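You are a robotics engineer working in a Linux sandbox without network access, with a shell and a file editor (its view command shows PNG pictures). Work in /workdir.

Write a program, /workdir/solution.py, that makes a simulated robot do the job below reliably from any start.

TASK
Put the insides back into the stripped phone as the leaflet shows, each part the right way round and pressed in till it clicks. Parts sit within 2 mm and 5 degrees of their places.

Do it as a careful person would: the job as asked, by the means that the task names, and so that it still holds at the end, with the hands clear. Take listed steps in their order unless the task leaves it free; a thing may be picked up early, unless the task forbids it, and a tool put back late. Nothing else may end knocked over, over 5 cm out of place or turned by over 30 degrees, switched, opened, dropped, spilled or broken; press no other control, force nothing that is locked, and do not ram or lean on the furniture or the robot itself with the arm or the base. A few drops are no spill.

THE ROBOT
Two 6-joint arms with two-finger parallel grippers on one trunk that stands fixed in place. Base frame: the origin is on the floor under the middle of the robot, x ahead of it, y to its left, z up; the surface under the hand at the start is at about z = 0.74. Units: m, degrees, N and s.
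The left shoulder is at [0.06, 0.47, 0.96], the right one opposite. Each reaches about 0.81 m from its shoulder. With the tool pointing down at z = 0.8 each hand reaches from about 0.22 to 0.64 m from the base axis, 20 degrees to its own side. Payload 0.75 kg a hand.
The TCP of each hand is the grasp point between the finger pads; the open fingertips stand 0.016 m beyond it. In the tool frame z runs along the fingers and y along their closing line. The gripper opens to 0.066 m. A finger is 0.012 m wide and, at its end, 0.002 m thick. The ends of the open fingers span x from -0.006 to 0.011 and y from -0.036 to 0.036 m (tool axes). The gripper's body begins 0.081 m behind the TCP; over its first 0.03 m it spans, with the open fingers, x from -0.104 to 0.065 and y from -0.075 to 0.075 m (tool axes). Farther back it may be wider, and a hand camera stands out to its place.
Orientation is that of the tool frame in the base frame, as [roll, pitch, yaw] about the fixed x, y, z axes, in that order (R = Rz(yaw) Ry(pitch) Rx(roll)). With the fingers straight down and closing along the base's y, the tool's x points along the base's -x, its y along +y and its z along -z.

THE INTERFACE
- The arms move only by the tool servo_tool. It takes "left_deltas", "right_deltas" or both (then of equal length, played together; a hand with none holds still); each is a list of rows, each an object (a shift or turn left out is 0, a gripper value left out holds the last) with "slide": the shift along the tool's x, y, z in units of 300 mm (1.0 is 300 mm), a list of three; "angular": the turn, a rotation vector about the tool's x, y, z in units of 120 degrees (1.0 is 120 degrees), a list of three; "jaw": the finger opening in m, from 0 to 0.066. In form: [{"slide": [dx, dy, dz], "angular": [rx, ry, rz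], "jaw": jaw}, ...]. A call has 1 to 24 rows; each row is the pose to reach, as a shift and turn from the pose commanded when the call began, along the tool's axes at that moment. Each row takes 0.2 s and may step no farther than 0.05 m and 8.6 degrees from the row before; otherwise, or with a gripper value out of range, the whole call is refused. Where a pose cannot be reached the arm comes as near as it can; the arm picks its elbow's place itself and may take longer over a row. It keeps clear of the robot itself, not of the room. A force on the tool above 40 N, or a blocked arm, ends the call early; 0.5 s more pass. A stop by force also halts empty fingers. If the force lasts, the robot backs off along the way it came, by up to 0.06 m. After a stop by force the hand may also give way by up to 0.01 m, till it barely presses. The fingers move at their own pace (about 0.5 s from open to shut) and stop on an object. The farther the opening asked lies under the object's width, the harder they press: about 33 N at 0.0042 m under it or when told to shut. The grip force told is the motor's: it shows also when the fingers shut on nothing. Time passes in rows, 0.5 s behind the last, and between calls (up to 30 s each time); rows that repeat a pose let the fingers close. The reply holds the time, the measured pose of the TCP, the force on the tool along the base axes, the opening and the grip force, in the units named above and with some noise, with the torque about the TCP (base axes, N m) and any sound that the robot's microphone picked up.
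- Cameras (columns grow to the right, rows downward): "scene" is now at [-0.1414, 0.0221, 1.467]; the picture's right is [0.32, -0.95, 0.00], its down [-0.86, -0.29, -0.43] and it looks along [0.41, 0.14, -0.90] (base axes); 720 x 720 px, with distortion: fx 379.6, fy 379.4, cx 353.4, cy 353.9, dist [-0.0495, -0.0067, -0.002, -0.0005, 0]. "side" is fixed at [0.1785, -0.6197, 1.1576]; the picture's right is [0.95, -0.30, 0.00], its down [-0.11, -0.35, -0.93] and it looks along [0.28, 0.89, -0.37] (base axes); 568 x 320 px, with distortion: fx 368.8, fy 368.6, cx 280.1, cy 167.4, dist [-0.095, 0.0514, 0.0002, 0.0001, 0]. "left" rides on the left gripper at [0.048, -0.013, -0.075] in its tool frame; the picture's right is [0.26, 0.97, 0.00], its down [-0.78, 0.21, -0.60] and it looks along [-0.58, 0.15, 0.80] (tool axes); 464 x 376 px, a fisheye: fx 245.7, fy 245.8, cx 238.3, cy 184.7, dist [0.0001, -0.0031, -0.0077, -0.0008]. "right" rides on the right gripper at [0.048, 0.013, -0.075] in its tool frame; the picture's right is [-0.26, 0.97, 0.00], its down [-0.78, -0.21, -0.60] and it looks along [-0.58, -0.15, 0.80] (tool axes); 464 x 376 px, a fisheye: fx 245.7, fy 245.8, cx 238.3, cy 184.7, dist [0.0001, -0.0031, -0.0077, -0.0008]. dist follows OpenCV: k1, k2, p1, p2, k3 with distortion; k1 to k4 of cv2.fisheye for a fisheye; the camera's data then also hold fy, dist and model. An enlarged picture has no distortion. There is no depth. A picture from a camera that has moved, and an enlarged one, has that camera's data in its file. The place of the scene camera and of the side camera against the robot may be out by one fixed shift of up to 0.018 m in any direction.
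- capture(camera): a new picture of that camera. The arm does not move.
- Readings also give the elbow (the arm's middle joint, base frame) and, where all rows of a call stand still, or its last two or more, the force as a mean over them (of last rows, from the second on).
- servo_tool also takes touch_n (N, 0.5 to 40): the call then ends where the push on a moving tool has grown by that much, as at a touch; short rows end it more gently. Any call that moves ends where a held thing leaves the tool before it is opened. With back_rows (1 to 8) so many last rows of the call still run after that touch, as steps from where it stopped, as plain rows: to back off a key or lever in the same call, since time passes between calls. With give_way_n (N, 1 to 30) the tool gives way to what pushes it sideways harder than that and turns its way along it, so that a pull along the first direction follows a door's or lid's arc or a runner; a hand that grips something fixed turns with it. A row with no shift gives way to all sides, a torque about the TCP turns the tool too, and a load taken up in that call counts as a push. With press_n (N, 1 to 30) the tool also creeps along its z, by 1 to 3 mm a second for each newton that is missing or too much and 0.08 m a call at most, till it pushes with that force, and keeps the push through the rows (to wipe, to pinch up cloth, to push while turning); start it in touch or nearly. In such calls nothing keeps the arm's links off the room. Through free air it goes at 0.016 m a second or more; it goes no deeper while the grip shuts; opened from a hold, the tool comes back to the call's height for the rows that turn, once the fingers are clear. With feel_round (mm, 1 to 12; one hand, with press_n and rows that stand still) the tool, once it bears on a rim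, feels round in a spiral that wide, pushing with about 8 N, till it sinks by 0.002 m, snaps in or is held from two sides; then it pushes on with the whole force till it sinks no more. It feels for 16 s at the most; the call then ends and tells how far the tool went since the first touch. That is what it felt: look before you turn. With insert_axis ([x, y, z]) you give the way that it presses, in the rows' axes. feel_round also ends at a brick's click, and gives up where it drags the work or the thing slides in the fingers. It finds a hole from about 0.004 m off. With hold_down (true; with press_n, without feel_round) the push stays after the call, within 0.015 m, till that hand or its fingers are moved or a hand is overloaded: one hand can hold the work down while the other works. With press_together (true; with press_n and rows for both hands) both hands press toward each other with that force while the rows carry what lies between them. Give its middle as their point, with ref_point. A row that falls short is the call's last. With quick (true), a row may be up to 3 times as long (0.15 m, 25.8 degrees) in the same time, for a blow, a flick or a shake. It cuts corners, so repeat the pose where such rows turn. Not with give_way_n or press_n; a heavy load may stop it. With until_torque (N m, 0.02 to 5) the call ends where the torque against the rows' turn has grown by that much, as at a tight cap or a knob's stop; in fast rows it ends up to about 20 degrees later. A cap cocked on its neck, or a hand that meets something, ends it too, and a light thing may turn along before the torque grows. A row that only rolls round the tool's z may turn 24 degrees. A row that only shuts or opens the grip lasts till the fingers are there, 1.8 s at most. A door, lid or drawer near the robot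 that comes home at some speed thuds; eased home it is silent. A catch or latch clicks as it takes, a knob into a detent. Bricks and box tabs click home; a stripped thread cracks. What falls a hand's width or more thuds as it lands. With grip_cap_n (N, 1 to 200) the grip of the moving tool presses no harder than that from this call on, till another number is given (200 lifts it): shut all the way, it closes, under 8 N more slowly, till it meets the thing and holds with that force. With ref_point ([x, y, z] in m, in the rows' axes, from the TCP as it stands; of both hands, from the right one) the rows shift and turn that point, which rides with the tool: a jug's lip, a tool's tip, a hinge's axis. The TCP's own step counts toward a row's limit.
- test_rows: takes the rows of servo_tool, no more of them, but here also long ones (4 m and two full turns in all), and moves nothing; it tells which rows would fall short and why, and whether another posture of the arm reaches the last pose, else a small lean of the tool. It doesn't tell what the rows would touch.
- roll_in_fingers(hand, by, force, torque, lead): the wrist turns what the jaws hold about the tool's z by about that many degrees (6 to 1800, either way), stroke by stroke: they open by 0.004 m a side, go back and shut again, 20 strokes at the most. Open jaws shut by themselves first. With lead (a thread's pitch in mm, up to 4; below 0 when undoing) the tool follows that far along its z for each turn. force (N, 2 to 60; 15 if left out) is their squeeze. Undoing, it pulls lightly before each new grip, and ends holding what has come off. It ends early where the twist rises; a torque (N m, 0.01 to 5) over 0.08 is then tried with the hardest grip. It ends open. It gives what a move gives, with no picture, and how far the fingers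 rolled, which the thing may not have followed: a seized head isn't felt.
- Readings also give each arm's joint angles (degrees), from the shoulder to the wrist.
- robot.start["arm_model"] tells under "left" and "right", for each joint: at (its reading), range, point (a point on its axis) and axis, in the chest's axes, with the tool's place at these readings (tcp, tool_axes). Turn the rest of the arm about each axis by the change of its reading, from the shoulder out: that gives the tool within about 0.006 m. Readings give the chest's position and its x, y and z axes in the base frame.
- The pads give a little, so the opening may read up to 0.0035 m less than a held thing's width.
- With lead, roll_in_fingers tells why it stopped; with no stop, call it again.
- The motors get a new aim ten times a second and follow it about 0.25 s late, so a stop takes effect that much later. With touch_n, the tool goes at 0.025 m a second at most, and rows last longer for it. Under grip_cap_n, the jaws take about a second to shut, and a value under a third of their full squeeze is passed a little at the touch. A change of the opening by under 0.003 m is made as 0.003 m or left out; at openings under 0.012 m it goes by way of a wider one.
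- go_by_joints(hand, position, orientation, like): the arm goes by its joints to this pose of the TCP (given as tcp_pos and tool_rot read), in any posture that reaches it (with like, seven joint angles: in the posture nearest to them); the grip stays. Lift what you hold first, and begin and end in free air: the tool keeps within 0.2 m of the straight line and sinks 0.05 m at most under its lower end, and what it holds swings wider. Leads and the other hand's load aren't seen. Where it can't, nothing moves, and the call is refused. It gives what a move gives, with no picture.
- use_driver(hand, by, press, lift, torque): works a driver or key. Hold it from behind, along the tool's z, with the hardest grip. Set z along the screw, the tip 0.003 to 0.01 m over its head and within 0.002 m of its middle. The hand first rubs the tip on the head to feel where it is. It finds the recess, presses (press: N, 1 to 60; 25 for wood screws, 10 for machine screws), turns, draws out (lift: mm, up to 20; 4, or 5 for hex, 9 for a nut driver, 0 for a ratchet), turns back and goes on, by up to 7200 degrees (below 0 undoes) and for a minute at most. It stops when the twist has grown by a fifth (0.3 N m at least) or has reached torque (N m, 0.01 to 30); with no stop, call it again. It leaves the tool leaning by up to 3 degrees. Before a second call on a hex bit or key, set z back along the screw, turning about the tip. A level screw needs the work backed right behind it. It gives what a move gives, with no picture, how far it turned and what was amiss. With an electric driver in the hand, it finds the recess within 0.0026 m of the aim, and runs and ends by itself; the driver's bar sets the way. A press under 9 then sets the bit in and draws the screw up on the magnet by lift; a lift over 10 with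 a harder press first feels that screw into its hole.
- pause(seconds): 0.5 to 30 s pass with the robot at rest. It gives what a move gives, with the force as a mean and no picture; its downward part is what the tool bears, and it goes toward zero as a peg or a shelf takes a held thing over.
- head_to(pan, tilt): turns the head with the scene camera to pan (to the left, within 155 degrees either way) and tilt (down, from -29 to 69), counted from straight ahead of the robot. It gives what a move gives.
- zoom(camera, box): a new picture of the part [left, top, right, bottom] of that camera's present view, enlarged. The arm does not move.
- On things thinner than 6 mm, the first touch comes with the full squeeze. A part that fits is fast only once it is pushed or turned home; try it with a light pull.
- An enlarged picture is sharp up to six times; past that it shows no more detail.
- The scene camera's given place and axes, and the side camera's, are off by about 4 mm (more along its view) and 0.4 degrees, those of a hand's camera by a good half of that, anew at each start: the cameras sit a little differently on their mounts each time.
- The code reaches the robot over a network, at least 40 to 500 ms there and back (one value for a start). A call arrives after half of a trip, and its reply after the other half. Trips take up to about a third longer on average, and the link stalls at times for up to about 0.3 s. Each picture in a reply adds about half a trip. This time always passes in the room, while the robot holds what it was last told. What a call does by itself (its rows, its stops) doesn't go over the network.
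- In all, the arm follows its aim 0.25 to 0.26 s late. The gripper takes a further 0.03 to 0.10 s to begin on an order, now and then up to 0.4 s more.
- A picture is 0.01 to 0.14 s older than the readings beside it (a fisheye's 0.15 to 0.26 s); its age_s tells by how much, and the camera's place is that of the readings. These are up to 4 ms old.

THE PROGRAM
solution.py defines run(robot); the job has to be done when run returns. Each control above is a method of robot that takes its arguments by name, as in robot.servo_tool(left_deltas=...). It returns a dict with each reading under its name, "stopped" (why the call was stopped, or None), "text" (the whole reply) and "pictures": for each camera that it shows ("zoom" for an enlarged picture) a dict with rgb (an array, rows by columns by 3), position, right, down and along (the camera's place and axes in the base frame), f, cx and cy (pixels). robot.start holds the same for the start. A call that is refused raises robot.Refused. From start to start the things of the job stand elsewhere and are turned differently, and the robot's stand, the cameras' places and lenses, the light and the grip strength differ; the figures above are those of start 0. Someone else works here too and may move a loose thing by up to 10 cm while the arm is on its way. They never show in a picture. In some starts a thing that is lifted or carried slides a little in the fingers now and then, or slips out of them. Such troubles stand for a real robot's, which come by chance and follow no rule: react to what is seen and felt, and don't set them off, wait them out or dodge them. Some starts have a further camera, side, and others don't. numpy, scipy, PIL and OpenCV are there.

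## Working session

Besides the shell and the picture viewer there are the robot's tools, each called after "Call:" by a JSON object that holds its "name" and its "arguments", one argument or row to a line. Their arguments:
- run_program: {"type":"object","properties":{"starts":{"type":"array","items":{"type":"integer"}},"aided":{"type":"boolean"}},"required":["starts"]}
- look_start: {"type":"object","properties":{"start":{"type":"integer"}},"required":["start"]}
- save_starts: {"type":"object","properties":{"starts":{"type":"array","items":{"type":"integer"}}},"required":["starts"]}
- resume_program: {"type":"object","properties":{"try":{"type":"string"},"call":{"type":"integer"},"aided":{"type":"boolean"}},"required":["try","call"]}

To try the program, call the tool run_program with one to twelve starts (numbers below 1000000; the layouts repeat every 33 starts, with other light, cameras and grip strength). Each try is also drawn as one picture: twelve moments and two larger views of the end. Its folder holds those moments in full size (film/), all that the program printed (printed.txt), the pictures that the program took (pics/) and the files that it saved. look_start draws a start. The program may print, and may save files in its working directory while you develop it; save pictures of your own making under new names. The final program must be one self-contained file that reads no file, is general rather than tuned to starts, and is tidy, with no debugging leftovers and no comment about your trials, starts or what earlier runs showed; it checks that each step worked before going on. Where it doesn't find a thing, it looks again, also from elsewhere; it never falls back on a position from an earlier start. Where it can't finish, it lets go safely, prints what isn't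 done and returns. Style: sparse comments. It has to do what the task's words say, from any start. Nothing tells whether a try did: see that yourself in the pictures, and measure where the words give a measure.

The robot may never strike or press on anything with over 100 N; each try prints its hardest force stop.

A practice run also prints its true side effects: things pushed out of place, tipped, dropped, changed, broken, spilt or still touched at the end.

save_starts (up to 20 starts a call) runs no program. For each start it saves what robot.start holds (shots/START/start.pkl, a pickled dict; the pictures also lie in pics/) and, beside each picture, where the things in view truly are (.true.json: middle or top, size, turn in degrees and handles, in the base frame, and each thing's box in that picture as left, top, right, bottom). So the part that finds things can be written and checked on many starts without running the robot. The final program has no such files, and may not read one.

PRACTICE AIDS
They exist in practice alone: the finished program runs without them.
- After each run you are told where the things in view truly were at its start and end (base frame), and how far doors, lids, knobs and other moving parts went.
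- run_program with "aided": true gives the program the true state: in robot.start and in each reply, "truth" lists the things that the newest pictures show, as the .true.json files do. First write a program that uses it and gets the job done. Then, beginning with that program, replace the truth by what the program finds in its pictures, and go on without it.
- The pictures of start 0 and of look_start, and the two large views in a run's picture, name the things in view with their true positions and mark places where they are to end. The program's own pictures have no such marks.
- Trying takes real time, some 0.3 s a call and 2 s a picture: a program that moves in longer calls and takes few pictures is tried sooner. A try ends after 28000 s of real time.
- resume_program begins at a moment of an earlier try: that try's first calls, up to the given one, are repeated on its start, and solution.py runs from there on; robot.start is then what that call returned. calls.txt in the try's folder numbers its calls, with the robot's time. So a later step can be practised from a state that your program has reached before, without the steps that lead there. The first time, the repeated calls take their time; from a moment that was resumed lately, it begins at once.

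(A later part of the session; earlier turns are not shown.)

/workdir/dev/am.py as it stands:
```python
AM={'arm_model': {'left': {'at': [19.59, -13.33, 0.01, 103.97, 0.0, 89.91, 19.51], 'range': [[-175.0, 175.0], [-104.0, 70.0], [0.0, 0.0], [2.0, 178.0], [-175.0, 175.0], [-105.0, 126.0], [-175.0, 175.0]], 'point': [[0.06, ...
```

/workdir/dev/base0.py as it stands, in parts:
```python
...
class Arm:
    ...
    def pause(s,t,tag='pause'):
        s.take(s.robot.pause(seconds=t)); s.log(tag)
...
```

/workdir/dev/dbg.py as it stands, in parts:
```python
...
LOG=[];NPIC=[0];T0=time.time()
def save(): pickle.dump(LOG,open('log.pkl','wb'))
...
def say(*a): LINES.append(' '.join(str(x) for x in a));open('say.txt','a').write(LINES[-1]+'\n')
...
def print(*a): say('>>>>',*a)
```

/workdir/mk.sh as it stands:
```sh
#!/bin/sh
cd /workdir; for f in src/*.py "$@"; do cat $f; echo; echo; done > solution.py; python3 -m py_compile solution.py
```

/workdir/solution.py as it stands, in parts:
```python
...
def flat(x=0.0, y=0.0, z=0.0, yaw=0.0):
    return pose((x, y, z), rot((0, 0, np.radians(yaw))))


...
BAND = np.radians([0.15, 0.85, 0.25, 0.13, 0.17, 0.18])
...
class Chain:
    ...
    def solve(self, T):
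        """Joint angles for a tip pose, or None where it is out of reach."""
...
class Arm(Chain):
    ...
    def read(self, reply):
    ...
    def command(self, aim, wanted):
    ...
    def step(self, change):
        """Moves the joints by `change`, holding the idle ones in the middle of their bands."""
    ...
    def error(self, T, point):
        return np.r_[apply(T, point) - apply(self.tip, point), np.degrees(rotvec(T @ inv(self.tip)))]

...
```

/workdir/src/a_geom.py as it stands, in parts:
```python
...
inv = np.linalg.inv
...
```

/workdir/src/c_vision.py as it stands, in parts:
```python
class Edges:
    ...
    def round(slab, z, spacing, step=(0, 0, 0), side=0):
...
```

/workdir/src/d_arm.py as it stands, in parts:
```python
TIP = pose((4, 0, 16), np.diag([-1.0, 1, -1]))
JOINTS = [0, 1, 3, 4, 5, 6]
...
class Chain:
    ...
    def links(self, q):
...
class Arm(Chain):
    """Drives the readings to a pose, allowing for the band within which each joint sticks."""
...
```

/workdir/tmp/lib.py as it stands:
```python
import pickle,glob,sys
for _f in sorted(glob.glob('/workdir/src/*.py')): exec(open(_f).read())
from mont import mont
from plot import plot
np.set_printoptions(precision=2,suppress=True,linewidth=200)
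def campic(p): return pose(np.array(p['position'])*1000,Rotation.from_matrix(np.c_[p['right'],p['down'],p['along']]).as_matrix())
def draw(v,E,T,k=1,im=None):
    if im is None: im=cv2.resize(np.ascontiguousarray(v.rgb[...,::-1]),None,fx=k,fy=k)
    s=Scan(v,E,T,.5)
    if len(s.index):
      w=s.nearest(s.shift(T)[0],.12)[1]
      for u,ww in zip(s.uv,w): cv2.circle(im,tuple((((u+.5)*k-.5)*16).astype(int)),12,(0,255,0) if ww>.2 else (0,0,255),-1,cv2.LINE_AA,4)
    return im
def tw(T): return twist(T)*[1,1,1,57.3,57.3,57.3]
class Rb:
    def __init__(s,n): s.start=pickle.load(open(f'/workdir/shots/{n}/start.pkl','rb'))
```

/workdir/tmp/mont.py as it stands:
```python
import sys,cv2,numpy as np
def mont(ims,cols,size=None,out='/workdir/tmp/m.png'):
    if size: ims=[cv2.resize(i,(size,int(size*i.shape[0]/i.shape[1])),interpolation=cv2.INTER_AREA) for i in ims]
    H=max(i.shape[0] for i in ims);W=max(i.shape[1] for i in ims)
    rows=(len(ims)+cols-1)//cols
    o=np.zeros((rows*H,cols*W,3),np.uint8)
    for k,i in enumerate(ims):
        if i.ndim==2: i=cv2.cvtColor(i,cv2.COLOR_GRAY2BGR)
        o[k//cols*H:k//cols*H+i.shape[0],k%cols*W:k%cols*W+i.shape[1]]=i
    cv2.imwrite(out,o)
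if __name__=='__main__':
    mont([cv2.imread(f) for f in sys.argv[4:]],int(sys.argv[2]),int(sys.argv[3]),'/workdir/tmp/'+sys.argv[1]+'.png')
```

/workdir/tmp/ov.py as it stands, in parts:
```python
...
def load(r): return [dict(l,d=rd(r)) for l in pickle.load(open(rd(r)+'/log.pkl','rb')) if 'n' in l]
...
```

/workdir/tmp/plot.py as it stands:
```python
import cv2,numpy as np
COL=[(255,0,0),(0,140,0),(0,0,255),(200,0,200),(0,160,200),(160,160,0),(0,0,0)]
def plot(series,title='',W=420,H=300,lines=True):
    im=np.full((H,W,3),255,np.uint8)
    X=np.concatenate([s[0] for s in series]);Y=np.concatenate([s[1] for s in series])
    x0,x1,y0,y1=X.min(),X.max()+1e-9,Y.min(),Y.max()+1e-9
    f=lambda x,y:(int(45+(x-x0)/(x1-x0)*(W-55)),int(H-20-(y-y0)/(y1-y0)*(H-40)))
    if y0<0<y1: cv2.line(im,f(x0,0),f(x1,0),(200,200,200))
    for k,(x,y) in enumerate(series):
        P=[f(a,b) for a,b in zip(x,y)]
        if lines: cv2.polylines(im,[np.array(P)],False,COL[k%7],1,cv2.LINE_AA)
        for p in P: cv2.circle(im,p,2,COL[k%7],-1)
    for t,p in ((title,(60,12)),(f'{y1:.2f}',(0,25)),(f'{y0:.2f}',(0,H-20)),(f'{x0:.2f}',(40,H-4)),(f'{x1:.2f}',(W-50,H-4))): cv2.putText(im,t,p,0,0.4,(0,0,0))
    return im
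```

```bash
cd /workdir && cat dev/e10.py dev/e11.py; cat tmp/fr.py | head -30; cd tmp; cat > q1.py <<'E'
from lib import *
np.set_printoptions(precision=2,suppress=True,linewidth=200)
A=Arm(Rb(0),'left')
L=pickle.load(open('../runs/033_start63/log.pkl','rb'))
for j in map(int,sys.argv[1:]):
  M=L[j]
  for k,m in enumerate(M):
    T=A.links(m[0])[0]@inv(TIP)
    d=np.degrees(m[1]-M[max(k-1,0),1])
    if k==0 or np.abs(d).max()>.04: print(k,T[:3,3],Rotation.from_matrix(T[:3,:3]).as_euler('xyz',degrees=True),np.degrees(m[1]-m[0]),np.where(np.abs(d)>.035,d,0))
E
python3 q1.py 0 5
```

```text
def run(robot):
    rng=np.random.default_rng(1)
    def rec(A,tag,q0): LOG.append(dict(hand=A.hand,tag=tag,aim=A.aim.copy(),q0=q0,q=A.q.copy(),F=np.r_[A.force,A.reply[A.hand+'_moment']],t=A.reply['t']))
    arms=[Arm(robot,h) for h in('left','right')]
    for A in arms: A.step(A.solve(flat(320,A.shoulder[1],980))-A.q)
    for A in arms:
        for R in (480,555,578):
            T=flat(60+R*.98,A.shoulder[1]*(1-R*.2/470),850,0 if R!=555 else 90)
            for _ in range(2): A.step(A.solve(T)-A.q)
            def cmd(aim,tag):
                q0=A.q.copy();A.command(aim,np.zeros(6));rec(A,(R,tag),q0)
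            for blk in range(14):
                cmd(A.q-A.sag+np.radians([0,0,0,.5,.5,.5])*rng.uniform(-1,1,6),'rot');keep=A.links(A.aim)[0]
                for k in range(7):
                    d=np.radians([.4,1.5 if blk%2 else .6,.9,0,0,0])*rng.uniform(-1,1,6)
                    d[1]-=.7*d[2]
                    cmd(A.turned(A.q-A.sag+d,keep),'tr')
                    if k%3==0: q0=A.q.copy();A.read(robot.pause(seconds=.5));rec(A,(R,'pause'),q0)
            if R==578:
                for size in (0,.001,.02,.1):
                    cmd(A.q-A.sag,'rot');a=A.aim.copy();U=A.links(a)[0]
                    for k in range(12): cmd(A.turned(a+[size/590*(k%2),0,0,0,0,0],U),f'j{size}')
                    for k in range(8):
                        q0=A.q.copy();A.read(robot.servo_tool(**{A.hand+'_deltas':[dict(slide=[0,0,(-1)**k*size*(i+1)/300]) for i in range(4)]}));rec(A,(R,f's{size}'),q0)
        A.step(A.solve(flat(320,A.shoulder[1],980))-A.q)
        save()
def run(robot):
    A=Arm(robot,'left');R=578
    T=flat(60+R*.98,A.shoulder[1]*(1-R*.2/470),850,0)
    for _ in range(2): A.step(A.solve(T)-A.q)
    def test(tag,f):
        A.step(A.solve(T)-A.q);A.command(A.q-A.sag,np.zeros(6));A.read(robot.pause(seconds=1));a=A.aim.copy();F=[];Q=[];t=A.reply['t']
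        for k in range(24):
            A.command(f(a,(k+1)%2),np.zeros(6));F.append(np.r_[A.force,10*np.array(A.reply['left_moment'])]);Q.append(np.degrees(A.q))
        LOG.append((tag,F,Q));say(tag,np.std(F,0),np.std(Q,0),round((A.reply['t']-t)/24,2))
    for s in (.1,.2,.4,.7,1.2,2): test(f'y{s}',lambda a,k:A.turned(a+[s/590*k,0,0,0,0,0],A.links(a)[0]))
    for s in (.5,1,2,4): test(f'z{s}',lambda a,k:A.solve(flat(z=s*k)@A.links(a)[0]))
    for s in (.01,.03,.06,.1,.2,.4): test(f'roll{s}',lambda a,k:a+np.radians([0,0,0,0,0,s*k]))
    for s in (.02,.05,.1,.2): test(f'wrist{s}',lambda a,k:a+np.radians([0,0,0,0,s*k,0]))
    save()
from lib import *
def scat(panels,cols,size=230):
    ims=[]
    for title,xr,yr,series in panels:
        im=np.full((size,size,3),255,np.uint8)
        for k in np.linspace(-1,1,9):
            c=(150,)*3 if k==0 else (230,)*3;p=int((k+1)/2*(size-1));cv2.line(im,(p,0),(p,size),c);cv2.line(im,(0,p),(size,p),c)
        for (x,y),c in zip(series,((200,0,0),(0,160,0),(0,0,220),(0,0,0))):
            for a,b in zip(x,y): cv2.circle(im,(int((a/xr+1)/2*size),int((1-b/yr)/2*size)),1,c,-1)
        cv2.putText(im,f'{title} x{xr} y{yr}',(3,12),0,.4,(0,0,0));ims.append(im)
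    ims+=[255+0*ims[0]]*(-len(ims)%cols)
    cv2.imwrite('m.png',np.vstack([np.hstack(ims[i:i+cols]) for i in range(0,len(ims),cols)]))
D={(s,h):[l for l in pickle.load(open(f'../runs/031_start{s}/log.pkl','rb')) if l.get('hand')==h] for s in(50,63) for h in('left','right')}
if __name__=='__main__':
  P=[]
  for (s,h),L in D.items():
    for j,xr in enumerate((.6,3,2,.8,1.6,.8)):
        S=[]
        for R in(480,555,578):
            M=[l for l in L if l['tag'] in((R,'tr'),(R,'rot')) and (j in(3,5) or l['tag'][1]=='tr')]
            S.append(np.degrees([[l['aim'][j]-l['q0'][j],l['q'][j]-l['q0'][j]] for l in M]).T)
        P.append((f'{s}{h[0]} j{j}',xr,xr/2,S))
    print(s,h,'pause max',np.degrees(np.abs([l['q']-l['q0'] for l in L if l['tag'][1]=='pause']).max(0)))
    if h=='left':
      for t in('j0','j0.001','j0.02','j0.1','s0','s0.001','s0.02','s0.1'):
        M=[l for l in L if l['tag'][1]==t];print('  ',t,np.std([l['F'][:3] for l in M],0),np.degrees(np.std([l['q'] for l in M],0)))
  scat(P,6)
0 [614.68 357.54 877.42] [-179.61    1.16  179.97] [ 0.04  1.21  0.33  0.07 -0.2   0.03] [0. 0. 0. 0. 0. 0.]
8 [614.45 356.38 877.42] [-179.61    1.16  179.85] [-0.1   1.18  0.48  0.08 -0.3   0.02] [ 0.   -0.04  0.17  0.   -0.12  0.  ]
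20 [614.09 354.64 877.42] [-179.61    1.16  179.67] [-0.22  1.18  0.48  0.06 -0.3   0.1 ] [0.06 0.   0.   0.   0.   0.08]
23 [614.   354.21 877.42] [-179.61    1.16  179.62] [-0.15  1.23  0.16  0.05  0.33  0.01] [ 0.12  0.04 -0.32  0.    0.64 -0.09]
26 [613.9  353.77 877.42] [-179.61    1.16  179.58] [-0.15  1.23  0.16  0.06  0.36 -0.02] [ 0.05  0.   -0.04  0.    0.07  0.  ]
35 [613.63 352.47 877.42] [-179.61    1.16  179.44] [-0.2   1.19  0.19  0.06  0.4  -0.03] [0.04 0.   0.   0.   0.   0.  ]
38 [613.54 352.03 877.42] [-179.61    1.16  179.4 ] [-0.2   1.21  0.14  0.05  0.37 -0.  ] [ 0.05  0.   -0.05  0.    0.    0.  ]
41 [613.44 351.6  877.42] [-179.61    1.16  179.35] [-0.2   1.21  0.15  0.05  0.37 -0.03] [0.04 0.   0.   0.   0.   0.  ]
44 [613.35 351.16 877.42] [-179.61    1.16  179.31] [-0.2   1.21  0.2   0.05  0.39 -0.01] [0.05 0.   0.05 0.   0.   0.  ]
47 [613.26 350.73 877.42] [-179.61    1.16  179.26] [-0.2   1.21  0.19  0.05  0.38  0.06] [0.04 0.   0.   0.   0.   0.07]
54 [613.04 349.71 877.42] [-179.61    1.16  179.16] [-0.22  1.22  0.17  0.05  0.37  0.16] [0.   0.   0.   0.   0.   0.07]
55 [613.01 349.57 877.42] [-179.61    1.16  179.14] [-0.24  1.21  0.2   0.13  0.19 -0.  ] [ 0.    0.    0.    0.09 -0.19 -0.16]
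57 [612.94 349.28 877.42] [-179.61    1.16  179.11] [-0.28  1.19  0.18  0.12  0.19 -0.06] [ 0.    0.    0.    0.    0.   -0.05]
59 [612.88 348.99 877.42] [-179.61    1.16  179.08] [-0.29  1.18  0.21  0.12  0.11 -0.05] [ 0.    0.    0.    0.   -0.08  0.  ]
66 [612.66 347.98 877.42] [-179.61    1.16  178.98] [-0.35  1.19  0.17  0.11  0.09 -0.02] [ 0.    0.   -0.06  0.    0.    0.  ]
69 [612.56 347.54 877.42] [-179.61    1.16  178.93] [-0.27  1.2   0.19  0.12  0.09 -0.01] [0.12 0.   0.   0.   0.   0.  ]
0 [615.48 357.4  883.11] [-179.71    1.57 -179.94] [ 0.04  1.74  0.58 -0.05 -0.4   0.  ] [0. 0. 0. 0. 0. 0.]
11 [615.48 357.4  883.11] [-179.7     1.56 -179.66] [ 0.02  1.76  0.52  0.    0.04 -0.04] [ 0.    0.   -0.06  0.05  0.44  0.24]
20 [615.48 357.4  883.11] [-179.7     1.56 -179.44] [ 0.03  1.76  0.52 -0.01  0.04 -0.01] [0.   0.   0.   0.   0.   0.25]
21 [615.48 357.4  883.11] [-179.69    1.56 -179.41] [0.02 1.76 0.52 0.   0.04 0.01] [0.   0.   0.   0.   0.   0.05]
33 [615.48 357.4  883.11] [-179.69    1.56 -179.11] [0.02 1.76 0.52 0.01 0.04 0.01] [0.  0.  0.  0.  0.  0.3]
49 [615.48 357.4  883.11] [-179.68    1.56 -178.71] [ 0.02  1.76  0.5   0.01  0.03 -0.09] [0.  0.  0.  0.  0.  0.3]
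62 [615.48 357.4  883.11] [-179.67    1.56 -178.39] [ 0.02  1.76  0.5  -0.    0.03 -0.06] [0.   0.   0.   0.   0.   0.35]
```

```bash
cd /workdir && cat runs/032_start63/say.txt; cd tmp; cat > q2.py <<'E'
from lib import *
L=pickle.load(open('../runs/032_start63/log.pkl','rb'))
for tag,F,Q in L:
  if tag in sys.argv[1:]:
    print(tag)
    for f,q in list(zip(F,Q))[:12]: print(q-Q[0],f)
E
python3 q2.py y0.7 y2 z2; sed -n 1,12p ../runs/032_start63/calls.txt | cut -c1-400
```

```text
y0.1 [0.47 0.43 0.44 0.2  0.19 0.18] [0. 0. 0. 0. 0. 0.] 0.9
y0.2 [0.48 0.46 0.47 0.19 0.2  0.23] [0. 0. 0. 0. 0. 0.] 0.91
y0.4 [0.48 0.44 0.53 0.21 0.16 0.21] [0. 0. 0. 0. 0. 0.] 0.9
y0.7 [1.95 0.67 0.51 0.22 0.42 0.17] [0.   0.01 0.02 0.   0.02 0.  ] 0.91
y1.2 [0.44 0.6  0.67 0.22 0.24 0.22] [0. 0. 0. 0. 0. 0.] 0.91
y2 [2.27 0.6  0.55 0.24 0.34 0.16] [0.01 0.01 0.03 0.   0.01 0.01] 0.9
z0.5 [0.45 0.37 0.52 0.17 0.24 0.17] [0. 0. 0. 0. 0. 0.] 0.9
z1 [0.68 0.48 0.39 0.15 0.21 0.11] [0. 0. 0. 0. 0. 0.] 0.9
z2 [2.15 0.74 0.6  0.31 0.74 0.15] [0.   0.01 0.03 0.   0.03 0.  ] 0.91
z4 [3.17 0.88 0.79 0.19 0.83 0.19] [0.01 0.02 0.14 0.02 0.13 0.  ] 0.91
roll0.01 [0.58 0.35 0.51 0.17 0.17 0.2 ] [0. 0. 0. 0. 0. 0.] 0.9
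roll0.03 [0.42 0.43 0.42 0.22 0.24 0.24] [0. 0. 0. 0. 0. 0.] 0.91
roll0.06 [0.4  0.53 0.49 0.16 0.2  0.19] [0. 0. 0. 0. 0. 0.] 0.9
roll0.1 [0.57 0.44 0.54 0.19 0.21 0.15] [0. 0. 0. 0. 0. 0.] 0.9
roll0.2 [0.55 0.55 0.45 0.17 0.21 0.2 ] [0. 0. 0. 0. 0. 0.] 0.9
roll0.4 [1.4  0.51 0.47 0.26 0.44 0.23] [0.01 0.01 0.02 0.08 0.03 0.1 ] 0.91
wrist0.02 [0.44 0.41 0.43 0.21 0.22 0.23] [0.   0.   0.01 0.   0.01 0.  ] 0.9
wrist0.05 [0.34 0.6  0.47 0.15 0.23 0.13] [0.   0.   0.   0.01 0.   0.  ] 0.9
wrist0.1 [1.11 0.59 0.44 0.2  0.33 0.19] [0.01 0.   0.   0.03 0.   0.  ] 0.9
wrist0.2 [2.26 0.71 0.61 0.22 0.48 0.18] [0.   0.01 0.07 0.01 0.04 0.  ] 0.9
y0.7
[0. 0. 0. 0. 0. 0.] [ 6.1 -1.6  0.1  0.4  0.9 -0.2]
[-0.   -0.02  0.05 -0.   -0.04  0.  ] [ 5.6 -1.7  0.9  0.8  0.8  0.1]
[-0.    0.01  0.    0.   -0.01  0.  ] [ 2.3  0.   0.3  0.3 -0.1  0.1]
[-0.    0.01  0.    0.   -0.01  0.  ] [ 5.7 -1.7 -0.2  0.4  0.3  0. ]
[-0.    0.01  0.    0.   -0.01  0.  ] [ 1.3 -1.2  0.1  0.2 -0.2 -0.2]
[-0.    0.01  0.    0.   -0.01  0.  ] [ 6.  -0.8  1.2  0.6  0.3  0.1]
[-0.    0.01  0.    0.   -0.01  0.  ] [ 2.7 -1.   0.4  0.   0.2  0. ]
[-0.    0.01  0.    0.   -0.01  0.  ] [ 5.5 -0.6  0.4  0.4  0.4 -0.1]
[-0.    0.01  0.    0.   -0.01  0.  ] [ 1.9 -0.4 -0.2 -0.3  0.  -0.3]
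[-0.   -0.02  0.05 -0.   -0.04  0.  ] [ 5.1 -0.7 -0.7  0.3  0.7 -0.1]
[-0.    0.01  0.    0.   -0.01  0.  ] [ 2.8  0.1 -0.2  0.4 -0.1 -0.1]
[-0.   -0.02  0.05 -0.   -0.04  0.  ] [ 6.1 -1.2  0.7  0.2  0.9  0.2]
y2
[0. 0. 0. 0. 0. 0.] [-8.2  1.8 -1.1 -0.4 -1.   0.1]
[ 0.01 -0.01  0.01  0.    0.01  0.01] [-5.5  2.  -0.8 -0.3 -0.5  0. ]
[ 0.03 -0.    0.01  0.01  0.01  0.01] [-4.8  1.3  0.1  0.2 -0.3  0. ]
[ 0.05  0.   -0.    0.01 -0.    0.02] [-5.2  1.   0.5 -0.1 -0.1 -0.3]
[ 0.05 -0.03  0.05  0.01 -0.02  0.02] [-1.2  0.3  0.  -0.3  0.   0.1]
[ 0.05  0.   -0.    0.01 -0.    0.02] [-5.6  0.9 -1.1  0.1 -0.2 -0.3]
[ 0.05 -0.03  0.05  0.01 -0.02  0.02] [-1.6 -0.5  0.2 -0.2  0.2  0.1]
[ 0.05 -0.01 -0.    0.01  0.01  0.02] [-5.3  1.   0.7  0.  -0.1  0. ]
[ 0.05 -0.03  0.05  0.01 -0.02  0.02] [-1.5  0.5  0.   0.   0.5  0.3]
[ 0.05 -0.01 -0.    0.01  0.01  0.02] [-5.3  0.5 -0.5  0.1  0.  -0.1]
[ 0.05 -0.03  0.05  0.01 -0.02  0.02] [-1.5  1.1 -0.3  0.3  0.2 -0.2]
[ 0.05 -0.01 -0.    0.01  0.01  0.02] [-5.7  1.  -0.2 -0.1 -0.2  0. ]
z2
[0. 0. 0. 0. 0. 0.] [-3.   1.1 -0.8  0.2 -0.9  0. ]
[ 0.   -0.02  0.04 -0.01 -0.15  0.  ] [ 5.3 -1.3  0.2  0.6  1.  -0.5]
[ 0.    0.   -0.01 -0.01 -0.11  0.  ] [ 1.9 -1.   0.7  0.2 -0.8  0. ]
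[ 0.   -0.02  0.04 -0.01 -0.15  0.  ] [ 5.2 -1.2  0.3  0.1  0.7 -0.1]
[ 0.    0.   -0.01 -0.01 -0.11  0.  ] [ 1.6  0.2  0.4 -0.2 -0.6  0.1]
[ 0.   -0.02  0.04 -0.01 -0.15  0.  ] [ 4.3 -0.7  0.8  0.6  0.7 -0.2]
[ 0.    0.   -0.01 -0.01 -0.11  0.  ] [ 1.4 -0.3 -0.1 -0.3 -0.9  0. ]
[ 0.   -0.02  0.04 -0.01 -0.15  0.  ] [ 4.9 -1.1  0.7  0.5  0.2  0. ]
[ 0.    0.   -0.01 -0.01 -0.11  0.  ] [ 1.6 -0.9  0.  -0.6 -0.6 -0.1]
[ 0.   -0.02  0.04 -0.01 -0.15  0.  ] [ 4.7 -0.7  1.7 -0.1  0.8  0.1]
[ 0.    0.   -0.01 -0.01 -0.11  0.  ] [ 1.7  0.  -0.7  0.1 -0.9 -0.1]
[ 0.   -0.02  0.04 -0.01 -0.15  0.  ] [ 4.7 -0.7  1.2  0.5  0.6  0. ]
1 2.1 s go_by_joints
2 3.0 s go_by_joints
3 3.9 s go_by_joints
4 4.9 s go_by_joints
5 6.6 s pause
6 7.5 s go_by_joints
7 8.4 s go_by_joints
8 9.3 s go_by_joints
9 10.2 s go_by_joints
10 11.1 s go_by_joints
11 12.0 s go_by_joints
12 12.9 s go_by_joints
```

```bash
cd /workdir/tmp; cat > q3.py <<'E'
from lib import *
A=Arm(Rb(0),'left')
L=pickle.load(open('../runs/033_start63/log.pkl','rb'))
def tau(q,F):
    T,ax,pt=A.links(q);p=(T@inv(TIP))[:3,3];return np.cross(ax,p-pt)@F[:3]/1000+ax@F[3:]
M=L[int(sys.argv[1])]
for k,m in enumerate(M[:int(sys.argv[2])]):
    T=A.links(m[0])[0]@inv(TIP)
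    print(k,*['%.2f'%a for a in T[:3,3]%10],'|',*['%5.2f'%a for a in np.degrees(m[1]-M[0,1])],'|',*['%5.2f'%a for a in tau(m[1],m[2])])
E
python3 q3.py 0 60
```

```text
0 4.68 7.54 7.42 |  0.00  0.00  0.00  0.00  0.00  0.00 | -0.01 -1.13 -1.52 -0.02 -0.91  0.01
1 4.65 7.40 7.42 | -0.00  0.01 -0.02  0.01  0.02 -0.00 |  0.01 -0.54 -1.08  0.01 -0.77  0.00
2 4.62 7.25 7.42 | -0.00  0.01 -0.02  0.01  0.02 -0.00 | -0.13 -0.39 -1.23 -0.02 -1.01  0.02
3 4.60 7.11 7.42 | -0.00  0.01 -0.02  0.01  0.02 -0.00 |  0.41 -0.81 -1.23  0.11 -0.77  0.00
4 4.57 6.96 7.42 | -0.00  0.01 -0.02  0.01  0.02 -0.00 | -0.36 -1.00 -1.49 -0.16 -0.96  0.01
5 4.54 6.82 7.42 | -0.00  0.01 -0.02  0.01  0.02 -0.00 |  0.00 -0.03 -0.07 -0.01 -0.02  0.01
6 4.51 6.67 7.42 | -0.00  0.01 -0.02  0.01  0.02 -0.00 |  0.19  0.04 -0.35  0.06 -0.35 -0.03
7 4.48 6.53 7.42 | -0.00  0.01 -0.02  0.01  0.02 -0.00 |  0.18 -0.66 -0.66  0.03 -0.28  0.01
8 4.45 6.38 7.42 | -0.02 -0.03  0.15  0.00 -0.10 -0.01 |  0.20 -0.51 -1.02  0.00 -0.71 -0.04
9 4.42 6.24 7.42 | -0.02 -0.03  0.15  0.00 -0.10 -0.01 |  0.16 -0.83 -1.39  0.04 -0.96  0.01
10 4.39 6.09 7.42 | -0.02 -0.03  0.15  0.00 -0.10 -0.01 |  0.25 -0.50 -0.98  0.10 -0.68 -0.02
11 4.36 5.95 7.42 | -0.02 -0.03  0.15  0.00 -0.10 -0.01 |  0.24 -0.71 -1.31  0.05 -0.94 -0.01
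12 4.33 5.80 7.42 | -0.02 -0.03  0.15  0.00 -0.10 -0.01 |  0.46 -0.48 -1.22  0.11 -0.95 -0.02
13 4.30 5.66 7.42 | -0.02 -0.03  0.15  0.00 -0.10 -0.01 | -0.06 -0.88 -1.26 -0.06 -0.80 -0.01
14 4.27 5.51 7.42 | -0.02 -0.03  0.15  0.00 -0.10 -0.01 | -0.19 -0.96 -1.13 -0.09 -0.62 -0.02
15 4.24 5.37 7.42 | -0.02 -0.03  0.15  0.00 -0.10 -0.01 | -0.22 -1.20 -1.33 -0.10 -0.68 -0.04
16 4.21 5.22 7.42 | -0.02 -0.03  0.15  0.00 -0.10 -0.01 | -0.06 -0.61 -0.99 -0.02 -0.65 -0.01
17 4.18 5.08 7.42 | -0.02 -0.03  0.15  0.00 -0.10 -0.01 |  0.20 -0.48 -0.84  0.07 -0.57  0.01
18 4.15 4.93 7.42 | -0.02 -0.03  0.15  0.00 -0.10 -0.01 | -0.02 -0.99 -1.24 -0.02 -0.71 -0.02
19 4.12 4.79 7.42 | -0.02 -0.02  0.15  0.00 -0.10 -0.01 | -0.24 -0.86 -1.19 -0.10 -0.71  0.01
20 4.09 4.64 7.42 |  0.04 -0.03  0.15 -0.01 -0.10  0.07 | -0.20 -0.19 -0.16 -0.12 -0.06 -0.01
21 4.06 4.50 7.42 |  0.04 -0.02  0.15 -0.01 -0.10  0.07 |  0.20 -0.17 -0.30  0.05 -0.23 -0.04
22 4.03 4.35 7.42 |  0.04 -0.02  0.15 -0.01 -0.10  0.07 | -0.36 -0.62 -0.57 -0.15 -0.24 -0.02
23 4.00 4.21 7.42 |  0.16  0.02 -0.17 -0.02  0.53 -0.02 | -0.39  1.06  1.78 -0.13  1.23 -0.01
24 3.97 4.06 7.42 |  0.16  0.00 -0.13 -0.02  0.49 -0.02 | -0.15  0.31  0.80 -0.03  0.62  0.04
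25 3.94 3.92 7.42 |  0.16  0.00 -0.13 -0.02  0.49 -0.02 | -0.43  0.01  0.67 -0.13  0.66  0.03
26 3.90 3.77 7.42 |  0.21  0.02 -0.17 -0.01  0.56 -0.05 | -0.17  0.93  1.58 -0.07  1.08 -0.02
27 3.87 3.63 7.42 |  0.21  0.02 -0.17 -0.03  0.56 -0.04 |  0.12  0.83  1.55  0.04  1.11 -0.00
28 3.84 3.48 7.42 |  0.21  0.02 -0.17 -0.03  0.56 -0.04 |  0.25  1.29  2.06  0.09  1.38 -0.02
29 3.81 3.34 7.42 |  0.21  0.02 -0.17 -0.03  0.56 -0.04 |  0.31  0.96  1.53  0.08  1.02 -0.02
30 3.78 3.19 7.42 |  0.21  0.02 -0.17 -0.03  0.56 -0.04 |  0.22  0.80  1.69  0.10  1.27 -0.00
31 3.75 3.05 7.42 |  0.24 -0.01 -0.14 -0.02  0.60 -0.03 | -0.25  1.00  1.62 -0.09  1.10  0.01
32 3.72 2.90 7.42 |  0.24 -0.01 -0.14 -0.02  0.60 -0.03 |  0.03  1.47  2.01  0.01  1.25 -0.01
33 3.69 2.76 7.42 |  0.24 -0.01 -0.14 -0.02  0.60 -0.03 |  0.06  0.84  1.55 -0.01  1.11  0.00
34 3.66 2.61 7.42 |  0.24 -0.01 -0.14 -0.02  0.60 -0.03 |  0.11  0.65  1.36  0.01  1.04  0.00
35 3.63 2.47 7.42 |  0.29 -0.02 -0.14 -0.02  0.60 -0.05 | -0.37  0.46  1.18 -0.13  0.92 -0.01
36 3.60 2.32 7.42 |  0.29 -0.02 -0.14 -0.02  0.60 -0.05 |  0.08  0.65  1.34  0.06  0.99  0.03
37 3.57 2.18 7.42 |  0.29 -0.02 -0.14 -0.02  0.60 -0.05 | -0.10  0.43  1.38 -0.05  1.17 -0.05
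38 3.54 2.03 7.42 |  0.33  0.01 -0.18 -0.02  0.57 -0.03 | -0.22  0.96  1.69 -0.09  1.17 -0.01
39 3.51 1.89 7.42 |  0.33  0.01 -0.18 -0.02  0.57 -0.03 | -0.34  1.44  1.93 -0.12  1.18 -0.02
40 3.47 1.74 7.42 |  0.33  0.01 -0.18 -0.02  0.57 -0.03 | -0.48  1.22  1.72 -0.16  1.08 -0.00
41 3.44 1.60 7.42 |  0.38  0.00 -0.18 -0.02  0.57 -0.06 | -0.47  1.28  1.85 -0.19  1.19  0.00
42 3.41 1.45 7.42 |  0.38  0.00 -0.18 -0.02  0.57 -0.06 | -0.10  0.63  1.26 -0.03  0.92 -0.00
43 3.38 1.31 7.42 |  0.38  0.00 -0.18 -0.02  0.57 -0.06 | -0.29  0.88  1.70 -0.12  1.23 -0.02
44 3.35 1.16 7.42 |  0.43 -0.00 -0.13 -0.02  0.59 -0.03 | -0.26  0.62  1.48 -0.09  1.15 -0.04
45 3.32 1.02 7.42 |  0.42  0.01 -0.15 -0.02  0.58 -0.04 | -0.34  0.86  1.49 -0.08  1.04  0.02
46 3.29 0.87 7.42 |  0.42  0.01 -0.15 -0.02  0.58 -0.04 | -0.60  0.85  1.57 -0.19  1.09 -0.00
47 3.26 0.73 7.42 |  0.46  0.01 -0.14 -0.02  0.59  0.03 | -0.08  0.69  1.55 -0.03  1.18 -0.03
48 3.23 0.58 7.42 |  0.46  0.01 -0.14 -0.02  0.59  0.03 | -0.00  0.82  1.68  0.00  1.23 -0.01
49 3.19 0.44 7.42 |  0.49 -0.01 -0.16 -0.01  0.59  0.05 | -0.74  0.99  1.54 -0.24  1.00  0.02
50 3.16 0.29 7.42 |  0.49 -0.01 -0.16 -0.01  0.59  0.05 | -0.50  0.78  1.65 -0.16  1.24  0.02
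51 3.13 0.15 7.42 |  0.49 -0.01 -0.16 -0.01  0.59  0.05 |  0.06  1.21  1.74 -0.01  1.09 -0.04
52 3.10 0.00 7.42 |  0.52 -0.00 -0.17 -0.02  0.58  0.06 |  0.29  1.14  1.95  0.13  1.37 -0.02
53 3.07 9.86 7.42 |  0.52 -0.00 -0.17 -0.02  0.58  0.06 |  0.03  0.72  1.45  0.07  1.05  0.03
54 3.04 9.71 7.42 |  0.56  0.01 -0.16 -0.02  0.58  0.13 | -0.04  1.38  1.86 -0.06  1.15 -0.05
55 3.01 9.57 7.42 |  0.55 -0.00 -0.13  0.06  0.39 -0.03 |  0.06 -0.55 -0.41  0.01 -0.07  0.01
56 2.97 9.42 7.42 |  0.54 -0.01 -0.15  0.06  0.39 -0.04 |  0.46 -0.31 -0.47  0.12 -0.27  0.01
57 2.94 9.28 7.42 |  0.54 -0.01 -0.15  0.05  0.39 -0.08 |  0.17 -0.31 -0.22  0.05 -0.02  0.00
58 2.91 9.13 7.42 |  0.54 -0.01 -0.15  0.05  0.39 -0.08 |  0.11 -1.04 -0.63 -0.01 -0.04 -0.02
59 2.88 8.99 7.42 |  0.56 -0.03 -0.11  0.04  0.32 -0.07 | -0.28 -0.67 -0.88 -0.11 -0.52 -0.01
```

```bash
cd /workdir; tail -c 300 dev/am.py; tail -22 solution.py | cut -c1-200; ls runs/033_start63; cat runs/033_start63/printed.txt | head; head -3 runs/028_start63/calls.txt
cat > dev/e13.py <<'E'
def run(robot):
    robot.start.update(AM)
    rng=np.random.default_rng(1)
    A=Arm(robot,'left')
    for R in (480,560,580):
      for scale in (1,1.7):
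        T=flat(60+R*.98,A.shoulder[1]*(1-R*.2/470),850,0 if scale==1 else 90)
        for _ in range(2): A.step(A.solve(T)-A.q)
        way=np.array([1,1,-1,1,1,1]);D=np.radians([.5,2.6,1.3,1.0,.9,1.0])*way*scale
        off=-A.sag+way*BAND
        for k in range(20):
            if k>=5 and k%5==0: T=flat(*rng.uniform(-1,1,3))@T
            q=A.solve(T);A.command(q+off-D,np.zeros(6));qb=A.q.copy();eb=A.error(T,(0,0,0));A.command(q+off,np.zeros(6));q1=A.q.copy()
            A.read(robot.pause(seconds=.5))
            LOG.append(dict(R=R,scale=scale,k=k,aim=A.aim.copy(),q=A.q.copy(),q1=q1,qb=qb,goal=q))
            say(R,scale,k,A.error(T,(0,0,0)),np.degrees(A.q-A.aim),eb[:3])
            if k==0 or k>=4: off=off+(q-A.q)*(1 if k==0 else .6)
    save()
E
./mk.sh dev/dbg.py dev/am.py dev/e13.py
```

```text
lides': [False, False, False, False, False, False, False], 'tcp': [0.2857, 0.0463, 0.0043], 'tool_axes': [[-1.0, -0.0018, 0.0066], [-0.0019, 0.9999, -0.0145], [-0.0066, -0.0146, -0.9999]]}}, 'chest position': [-0.0, 0.0001, 0.9602], 'chest axes': [[1.0, 0.0, 0.0], [0.0, 1.0, 0.0], [0.0, 0.0, 1.0]]}
wrapm(Hand,'feel',after=lambda s,r,*a:say('  feel',s.place[:3,3]))
wrapm(Hand,'calibrate',after=lambda s,r:say('  calib',round(r,2),s.mount[:3,3]))
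def ms(m): return f'{m.hand.hand[0]} yaw{yaw_of(m.T):.0f} lean{m.grasp.lean} off{m.grasp.offset:.0f} h{(m.T-m.grasp.low)[2,3]:.1f} gap{m.gap:.0f} cost{m.cost:.1f} to {m.goal[:3,3]}'
wrapm(Job,'pick',lambda s,n,m:say('## PICK',n,ms(m),'t',m.hand.reply['t'],'real',round(time.time()-T0)),lambda s,r,n,m:say('  held',tw(m.T@r),'call',CALLS[0]))
wrapm(Job,'put',after=lambda s,r,n,m,h:say('  == released',tw(inv(seat(n))@s.loose[n])))
wrapm(Job,'press',lambda s,n:say('  PRESS'))
_print=print
def print(*a): say('>>>>',*a)


def run(robot):
    A=Arm(robot,'left');R=560
    T=flat(60+R*.98,A.shoulder[1]*(1-R*.2/470),850,0)
    for _ in range(2): A.step(A.solve(T)-A.q)
    for j,s in enumerate((.015,.04,.025,.015,.015,.025)):
        A.step(A.solve(T)-A.q);A.command(A.q-A.sag,np.zeros(6));A.read(robot.pause(seconds=1));a=A.aim.copy();M=[]
        for k in range(70):
            A.command(a+np.radians(s*k)*np.eye(6)[j],np.zeros(6));M.append((A.aim,A.q,np.r_[A.force,A.reply['left_moment']],A.angles[JOINTS]))
        LOG.append(np.array(M))
    save()


calls.txt
film
film.png
log.pkl
pics
printed.txt
solution.py
1 1.3 s go_by_joints
2 3.7 s go_by_joints
3 5.1 s head_to
```

Call:
{"name": "resume_program", "arguments": {
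  "try": "028_start63",
  "call": 0
}}

```text
refused: call: 1 to 1998 in that try
```

Call:
{"name": "resume_program", "arguments": {
  "try": "028_start63",
  "call": 2
}}

```text
start 63: the program ran to its end; ended at 400 s after 372 calls; force stops 0; side effects: none; picture: runs/034_start63/film.png
truly, at the start (base frame, m): main board middle [0.543, 0.317, 0.748], turned -88.0 degrees; charging board middle [0.582, -0.034, 0.748], turned -84.0 degrees; earpiece middle [0.539, 0.403, 0.748], turned -88.0 degrees; main camera middle [0.463, 0.305, 0.749], turned -88.0 degrees; wide camera middle [0.46, 0.395, 0.749], turned -88.0 degrees; zoom camera middle [0.461, 0.35, 0.749], turned 2.0 degrees; loudspeaker middle [0.503, -0.046, 0.748], turned -84.0 degrees; vibration motor middle [0.508, -0.091, 0.748], turned 6.0 degrees; phone battery middle [0.591, -0.108, 0.748], turned -84.0 degrees; board shield middle [0.623, 0.321, 0.747], turned -88.0 degrees; speaker cover middle [0.513, -0.135, 0.747], turned -84.0 degrees; charging coil middle [0.62, 0.391, 0.747], turned -88.0 degrees; short parts rest middle [0.553, -0.086, 0.739], turned -84.0 degrees; stripped phone frame middle [0.562, 0.133, 0.757], turned -88.0 degrees; long parts rest middle [0.541, 0.353, 0.739], turned -88.0 degrees; green lead middle [0.447, -0.301, 0.735]
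truly, at the end (base frame, m): main board middle [0.543, 0.317, 0.748], turned -88.0 degrees; charging board middle [0.582, -0.034, 0.748], turned -84.0 degrees; earpiece middle [0.539, 0.403, 0.748], turned -88.0 degrees; main camera middle [0.463, 0.305, 0.749], turned -88.0 degrees; wide camera middle [0.46, 0.395, 0.749], turned -88.0 degrees; zoom camera middle [0.461, 0.35, 0.749], turned 2.0 degrees; loudspeaker middle [0.503, -0.046, 0.748], turned -84.0 degrees; vibration motor middle [0.508, -0.091, 0.748], turned 6.0 degrees; phone battery middle [0.591, -0.108, 0.748], turned -84.0 degrees; board shield middle [0.623, 0.321, 0.747], turned -88.0 degrees; speaker cover middle [0.513, -0.135, 0.747], turned -84.0 degrees; charging coil middle [0.62, 0.391, 0.747], turned -88.0 degrees; long parts rest middle [0.541, 0.353, 0.739], turned -88.0 degrees; leaflet middle [0.824, 0.245, 0.863], turned -83.0 degrees; stripped phone frame middle [0.562, 0.133, 0.757], turned -88.0 degrees; yellow lead middle [0.452, -0.446, 0.735]
```

```bash
cd /workdir; sed 's/  */ /g;s/\[ /[/g;s/ \]/]/g;s/\[[^[]*$//;s/0\./\./g' runs/034_start63/say.txt | awk '$3<12 && ($2==1 || $1==560)'
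```

```text
480 1 0 [1.73 -.59 .59 .13 -.11 .12] [-.25 .15 1.03 .01 -.25 -.45] 
480 1 1 [-.09 .1 .39 -.28 -.01 -.08] [-.12 .25 .94 -.28 -.19 -.13] 
480 1 2 [-.39 .29 -.31 -.01 -.03 -.19] [-.22 .23 .83 . -.1 -.24] 
480 1 3 [-.79 .5 .39 -.3 .01 -.11] [-.08 .38 .72 -.31 -.11 -.06] 
480 1 4 [-.12 .49 .49 .01 .07 -.18] [-.19 .18 1.08 . -.39 -.22] 
480 1 5 [.15 .42 -.22 -.25 -.09 -.08] [-.07 .24 .9 -.24 -.1 .01] 
480 1 6 [-.03 -.02 -.23 -.01 -.14 -.07] [-.14 .29 .77 -.12 .06 -.07] 
480 1 7 [-.49 .18 .18 . .05 -.1] [-.13 .33 .76 -.14 -.08 .02] 
480 1 8 [.29 -.12 -.51 . .08 -.01] [-.14 .15 .95 -.14 -.15 -.02] 
480 1 9 [-.15 -.55 .08 -.1 -.06 -.] [-.17 .28 .79 -.24 -. -.01] 
480 1 10 [-.2 .62 .53 .09 .05 .1] [-.12 .31 .84 -.11 -.18 -.12] 
480 1 11 [-. -.28 .04 .05 .13 -.02] [-.18 .18 1.02 -.12 -.35 -.11] 
560 1 0 [1.14 -.27 1.38 .13 -.14 -.19] [-.24 .16 1.3 .03 -.52 -.1] 
560 1 1 [-.76 -.01 -.21 -.27 -.07 .16] [-.17 .52 .58 -.22 -.03 -.15] 
560 1 2 [-.31 .15 .2 -.4 -.01 .21] [-.09 .37 .93 -.37 -.28 -.09] 
560 1 3 [.25 .08 .99 -.29 -.18 .27] [-.14 .4 1.04 -.22 -.27 -.23] 
560 1 4 [-.59 .37 -1.3 -.31 .01 .29] [-.1 .36 .66 -.28 -.03 -.21] 
560 1 5 [-.05 -.01 .98 -.07 -.13 -.11] [-.15 .5 .69 -.2 -.08 -.04] 
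560 1 6 [.67 .58 .78 -.03 -.21 .11] [-.09 .52 .73 -.17 .01 -.14] 
560 1 7 [.11 -.24 .3 -.1 -.01 .1] [-.1 .47 .82 -.27 -.08 -.19] 
560 1 8 [-.33 -.47 .1 .05 .11 -.1] [-.18 .41 .92 -.21 -.26 -.13] 
560 1 9 [-.39 .42 .19 .1 -.01 .02] [-.16 .57 .66 -.12 -.11 -.19] 
560 1 10 [.6 .04 -.25 -.11 -.06 .02] [-.11 .42 .88 -.25 -.1 -.13] 
560 1 11 [.08 -.14 -.14 . .03 .08] [-.14 .38 .94 -.22 -.19 -.25] 
560 1.7 0 [.88 -.43 .5 -.03 .01 -.22] [-.17 .09 1.22 -.17 -.44 .01] 
560 1.7 1 [-.18 -.27 .11 -.17 .01 .22] [-.14 .19 1.06 -.34 -.35 -.15] 
560 1.7 2 [.2 .5 1.29 .11 -.27 .12] [-.18 .42 .86 -.01 -.16 -.15] 
560 1.7 3 [.22 .38 .79 .03 -.05 .1] [-.14 .16 1.24 -.13 -.49 -.07] 
560 1.7 4 [-.01 .56 1.1 -.05 -.28 -.09] [-.12 .51 .64 -.16 .01 .15] 
560 1.7 5 [-.26 .09 .03 -.02 .05 .08] [-.13 .4 .77 -.2 -.17 .03] 
560 1.7 6 [.42 .47 .64 -.09 -.15 .32] [-.06 .52 .66 -.25 -.01 -.18] 
560 1.7 7 [.21 .1 -.07 . -.18 -.03] [-.09 .62 .41 -.18 .26 -.07] 
560 1.7 8 [.57 -.13 .54 -.09 .26 .01] [-.04 .19 1.34 -.34 -.55 -.02] 
560 1.7 9 [-.33 . -.16 .01 -.12 -.09] [-.08 .57 .54 -.25 .08 .02] 
560 1.7 10 [-.22 .06 -.42 .12 -.02 -.12] [-.13 .54 .53 -.13 .07 .05] 
560 1.7 11 [.23 -.13 .18 .15 .17 .02] [-.16 .27 1.12 -.07 -.44 -.08] 
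580 1 0 [.6 -.44 4.17 -.08 -.28 -.11] [-.18 .58 .98 -.15 -.39 -.07] 
580 1 1 [.14 .45 -1.51 -.11 -.09 -.11] [-.1 .74 .38 -.23 .16 .12] 
580 1 2 [.41 .87 -1.91 -. -.03 -.] [-.09 .51 .76 -.14 -.06 .02] 
580 1 3 [.34 .65 -1.9 -.1 .12 .01] [-.07 .28 1.2 -.27 -.41 .04] 
580 1 4 [.32 .75 -2.2 -.06 -.06 .1] [-.08 .61 .51 -.2 .13 -.07] 
580 1 5 [-.26 -.02 -1.47 -.13 .23 .09] [-.07 .35 .9 -.35 -.23 -.1] 
580 1 6 [-.01 -.46 .11 -.01 -.04 -.11] [-.14 .49 .76 -.28 -.11 -.03] 
580 1 7 [-1.3 .02 .53 .33 .27 -.01] [-.25 .5 .84 -.01 -.54 -.18] 
580 1 8 [1.08 .02 1.3 -.08 -.27 -.12] [-.17 .51 1.02 -.15 -.32 .02] 
580 1 9 [.24 .27 -1.19 -.2 -.13 -.09] [-.09 .7 .33 -.31 .23 .14] 
580 1 10 [.51 -.03 1.41 .19 -.04 .02] [-.2 .42 1.24 -.04 -.46 -.03] 
580 1 11 [-.3 -.06 -1.28 .1 .01 -.02] [-.22 .55 .62 -.03 -.01 -.02] 
```

```bash
cd /workdir; cat > dev/e14.py <<'E'
def run(robot):
    robot.start.update(AM)
    A=Arm(robot,'left');R=560
    T=flat(60+R*.98,A.shoulder[1]*(1-R*.2/470),850,0)
    def cmd(aim,v):
        U=A.links(aim)[0]@inv(TIP);k={}
        if v is not None:
            like=A.angles.copy();like[JOINTS]=np.degrees(aim)+v;k=dict(like=like.tolist())
        r=robot.go_by_joints(hand='left',position=(U[:3,3]/1000).tolist(),orientation=Rotation.from_matrix(U[:3,:3]).as_euler('xyz',degrees=True).round(4).tolist(),**k)
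        A.read(r);A.aim=aim;return r
    way=np.array([1,1,-1,1,1,1]);D=np.radians([.5,2.6,1.3,1.0,.9,1.0])*way
    for v in ((0,)*6,None,(0,0,1,0,0,0),(0,-5,10,0,-5,0),(0,5,-10,0,5,0),(0,0,0,0,10,0),(15,)*6):
        for _ in range(2): A.step(A.solve(T)-A.q)
        a=A.solve(T)-np.radians([0,1.2,.25,0,.05,0])+way*BAND;Q=[]
        for k in range(8):
            cmd(a-D,v);r=cmd(a,v);A.read(robot.pause(seconds=.5));Q.append(np.degrees(A.q-a))
        say(v,np.mean(Q[1:],0),np.std(Q[1:],0))
        a=A.q-np.radians([0,1.2,.35,0,.05,0]);F=[];Q2=[]
        for k in range(24):
            cmd(a+np.radians([.06*k,0,0,0,0,0]),v);F.append(A.force[0]);Q2.append(np.degrees(A.q-A.aim))
        say('   ',np.round(F).astype(int),np.std(Q2[4:],0))
        LOG.append((v,Q,F,Q2))
    say(r['text'])
    save()
E
./mk.sh dev/dbg.py dev/am.py dev/e14.py
```

```text
(no output)
```

Call:
{"name": "resume_program", "arguments": {
  "try": "028_start63",
  "call": 2
}}

```text
start 63: the program ran to its end; ended at 344 s after 350 calls; force stops 0; side effects: none; picture: runs/035_start63/film.png
truly, at the start (base frame, m): main board middle [0.543, 0.317, 0.748], turned -88.0 degrees; charging board middle [0.582, -0.034, 0.748], turned -84.0 degrees; earpiece middle [0.539, 0.403, 0.748], turned -88.0 degrees; main camera middle [0.463, 0.305, 0.749], turned -88.0 degrees; wide camera middle [0.46, 0.395, 0.749], turned -88.0 degrees; zoom camera middle [0.461, 0.35, 0.749], turned 2.0 degrees; loudspeaker middle [0.503, -0.046, 0.748], turned -84.0 degrees; vibration motor middle [0.508, -0.091, 0.748], turned 6.0 degrees; phone battery middle [0.591, -0.108, 0.748], turned -84.0 degrees; board shield middle [0.623, 0.321, 0.747], turned -88.0 degrees; speaker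 cover middle [0.513, -0.135, 0.747], turned -84.0 degrees; charging coil middle [0.62, 0.391, 0.747], turned -88.0 degrees; short parts rest middle [0.553, -0.086, 0.739], turned -84.0 degrees; stripped phone frame middle [0.562, 0.133, 0.757], turned -88.0 degrees; long parts rest middle [0.541, 0.353, 0.739], turned -88.0 degrees; green lead middle [0.447, -0.301, 0.735]
truly, at the end (base frame, m): main board middle [0.543, 0.317, 0.748], turned -88.0 degrees; charging board middle [0.582, -0.034, 0.748], turned -84.0 degrees; earpiece middle [0.539, 0.403, 0.748], turned -88.0 degrees; main camera middle [0.463, 0.305, 0.749], turned -88.0 degrees; wide camera middle [0.46, 0.395, 0.749], turned -88.0 degrees; zoom camera middle [0.461, 0.35, 0.749], turned 2.0 degrees; loudspeaker middle [0.503, -0.046, 0.748], turned -84.0 degrees; vibration motor middle [0.508, -0.091, 0.748], turned 6.0 degrees; phone battery middle [0.591, -0.108, 0.748], turned -84.0 degrees; board shield middle [0.623, 0.321, 0.747], turned -88.0 degrees; speaker cover middle [0.513, -0.135, 0.747], turned -84.0 degrees; charging coil middle [0.62, 0.391, 0.747], turned -88.0 degrees; long parts rest middle [0.541, 0.353, 0.739], turned -88.0 degrees; leaflet middle [0.824, 0.245, 0.863], turned -83.0 degrees; stripped phone frame middle [0.562, 0.133, 0.757], turned -88.0 degrees; yellow lead middle [0.452, -0.446, 0.735]
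```

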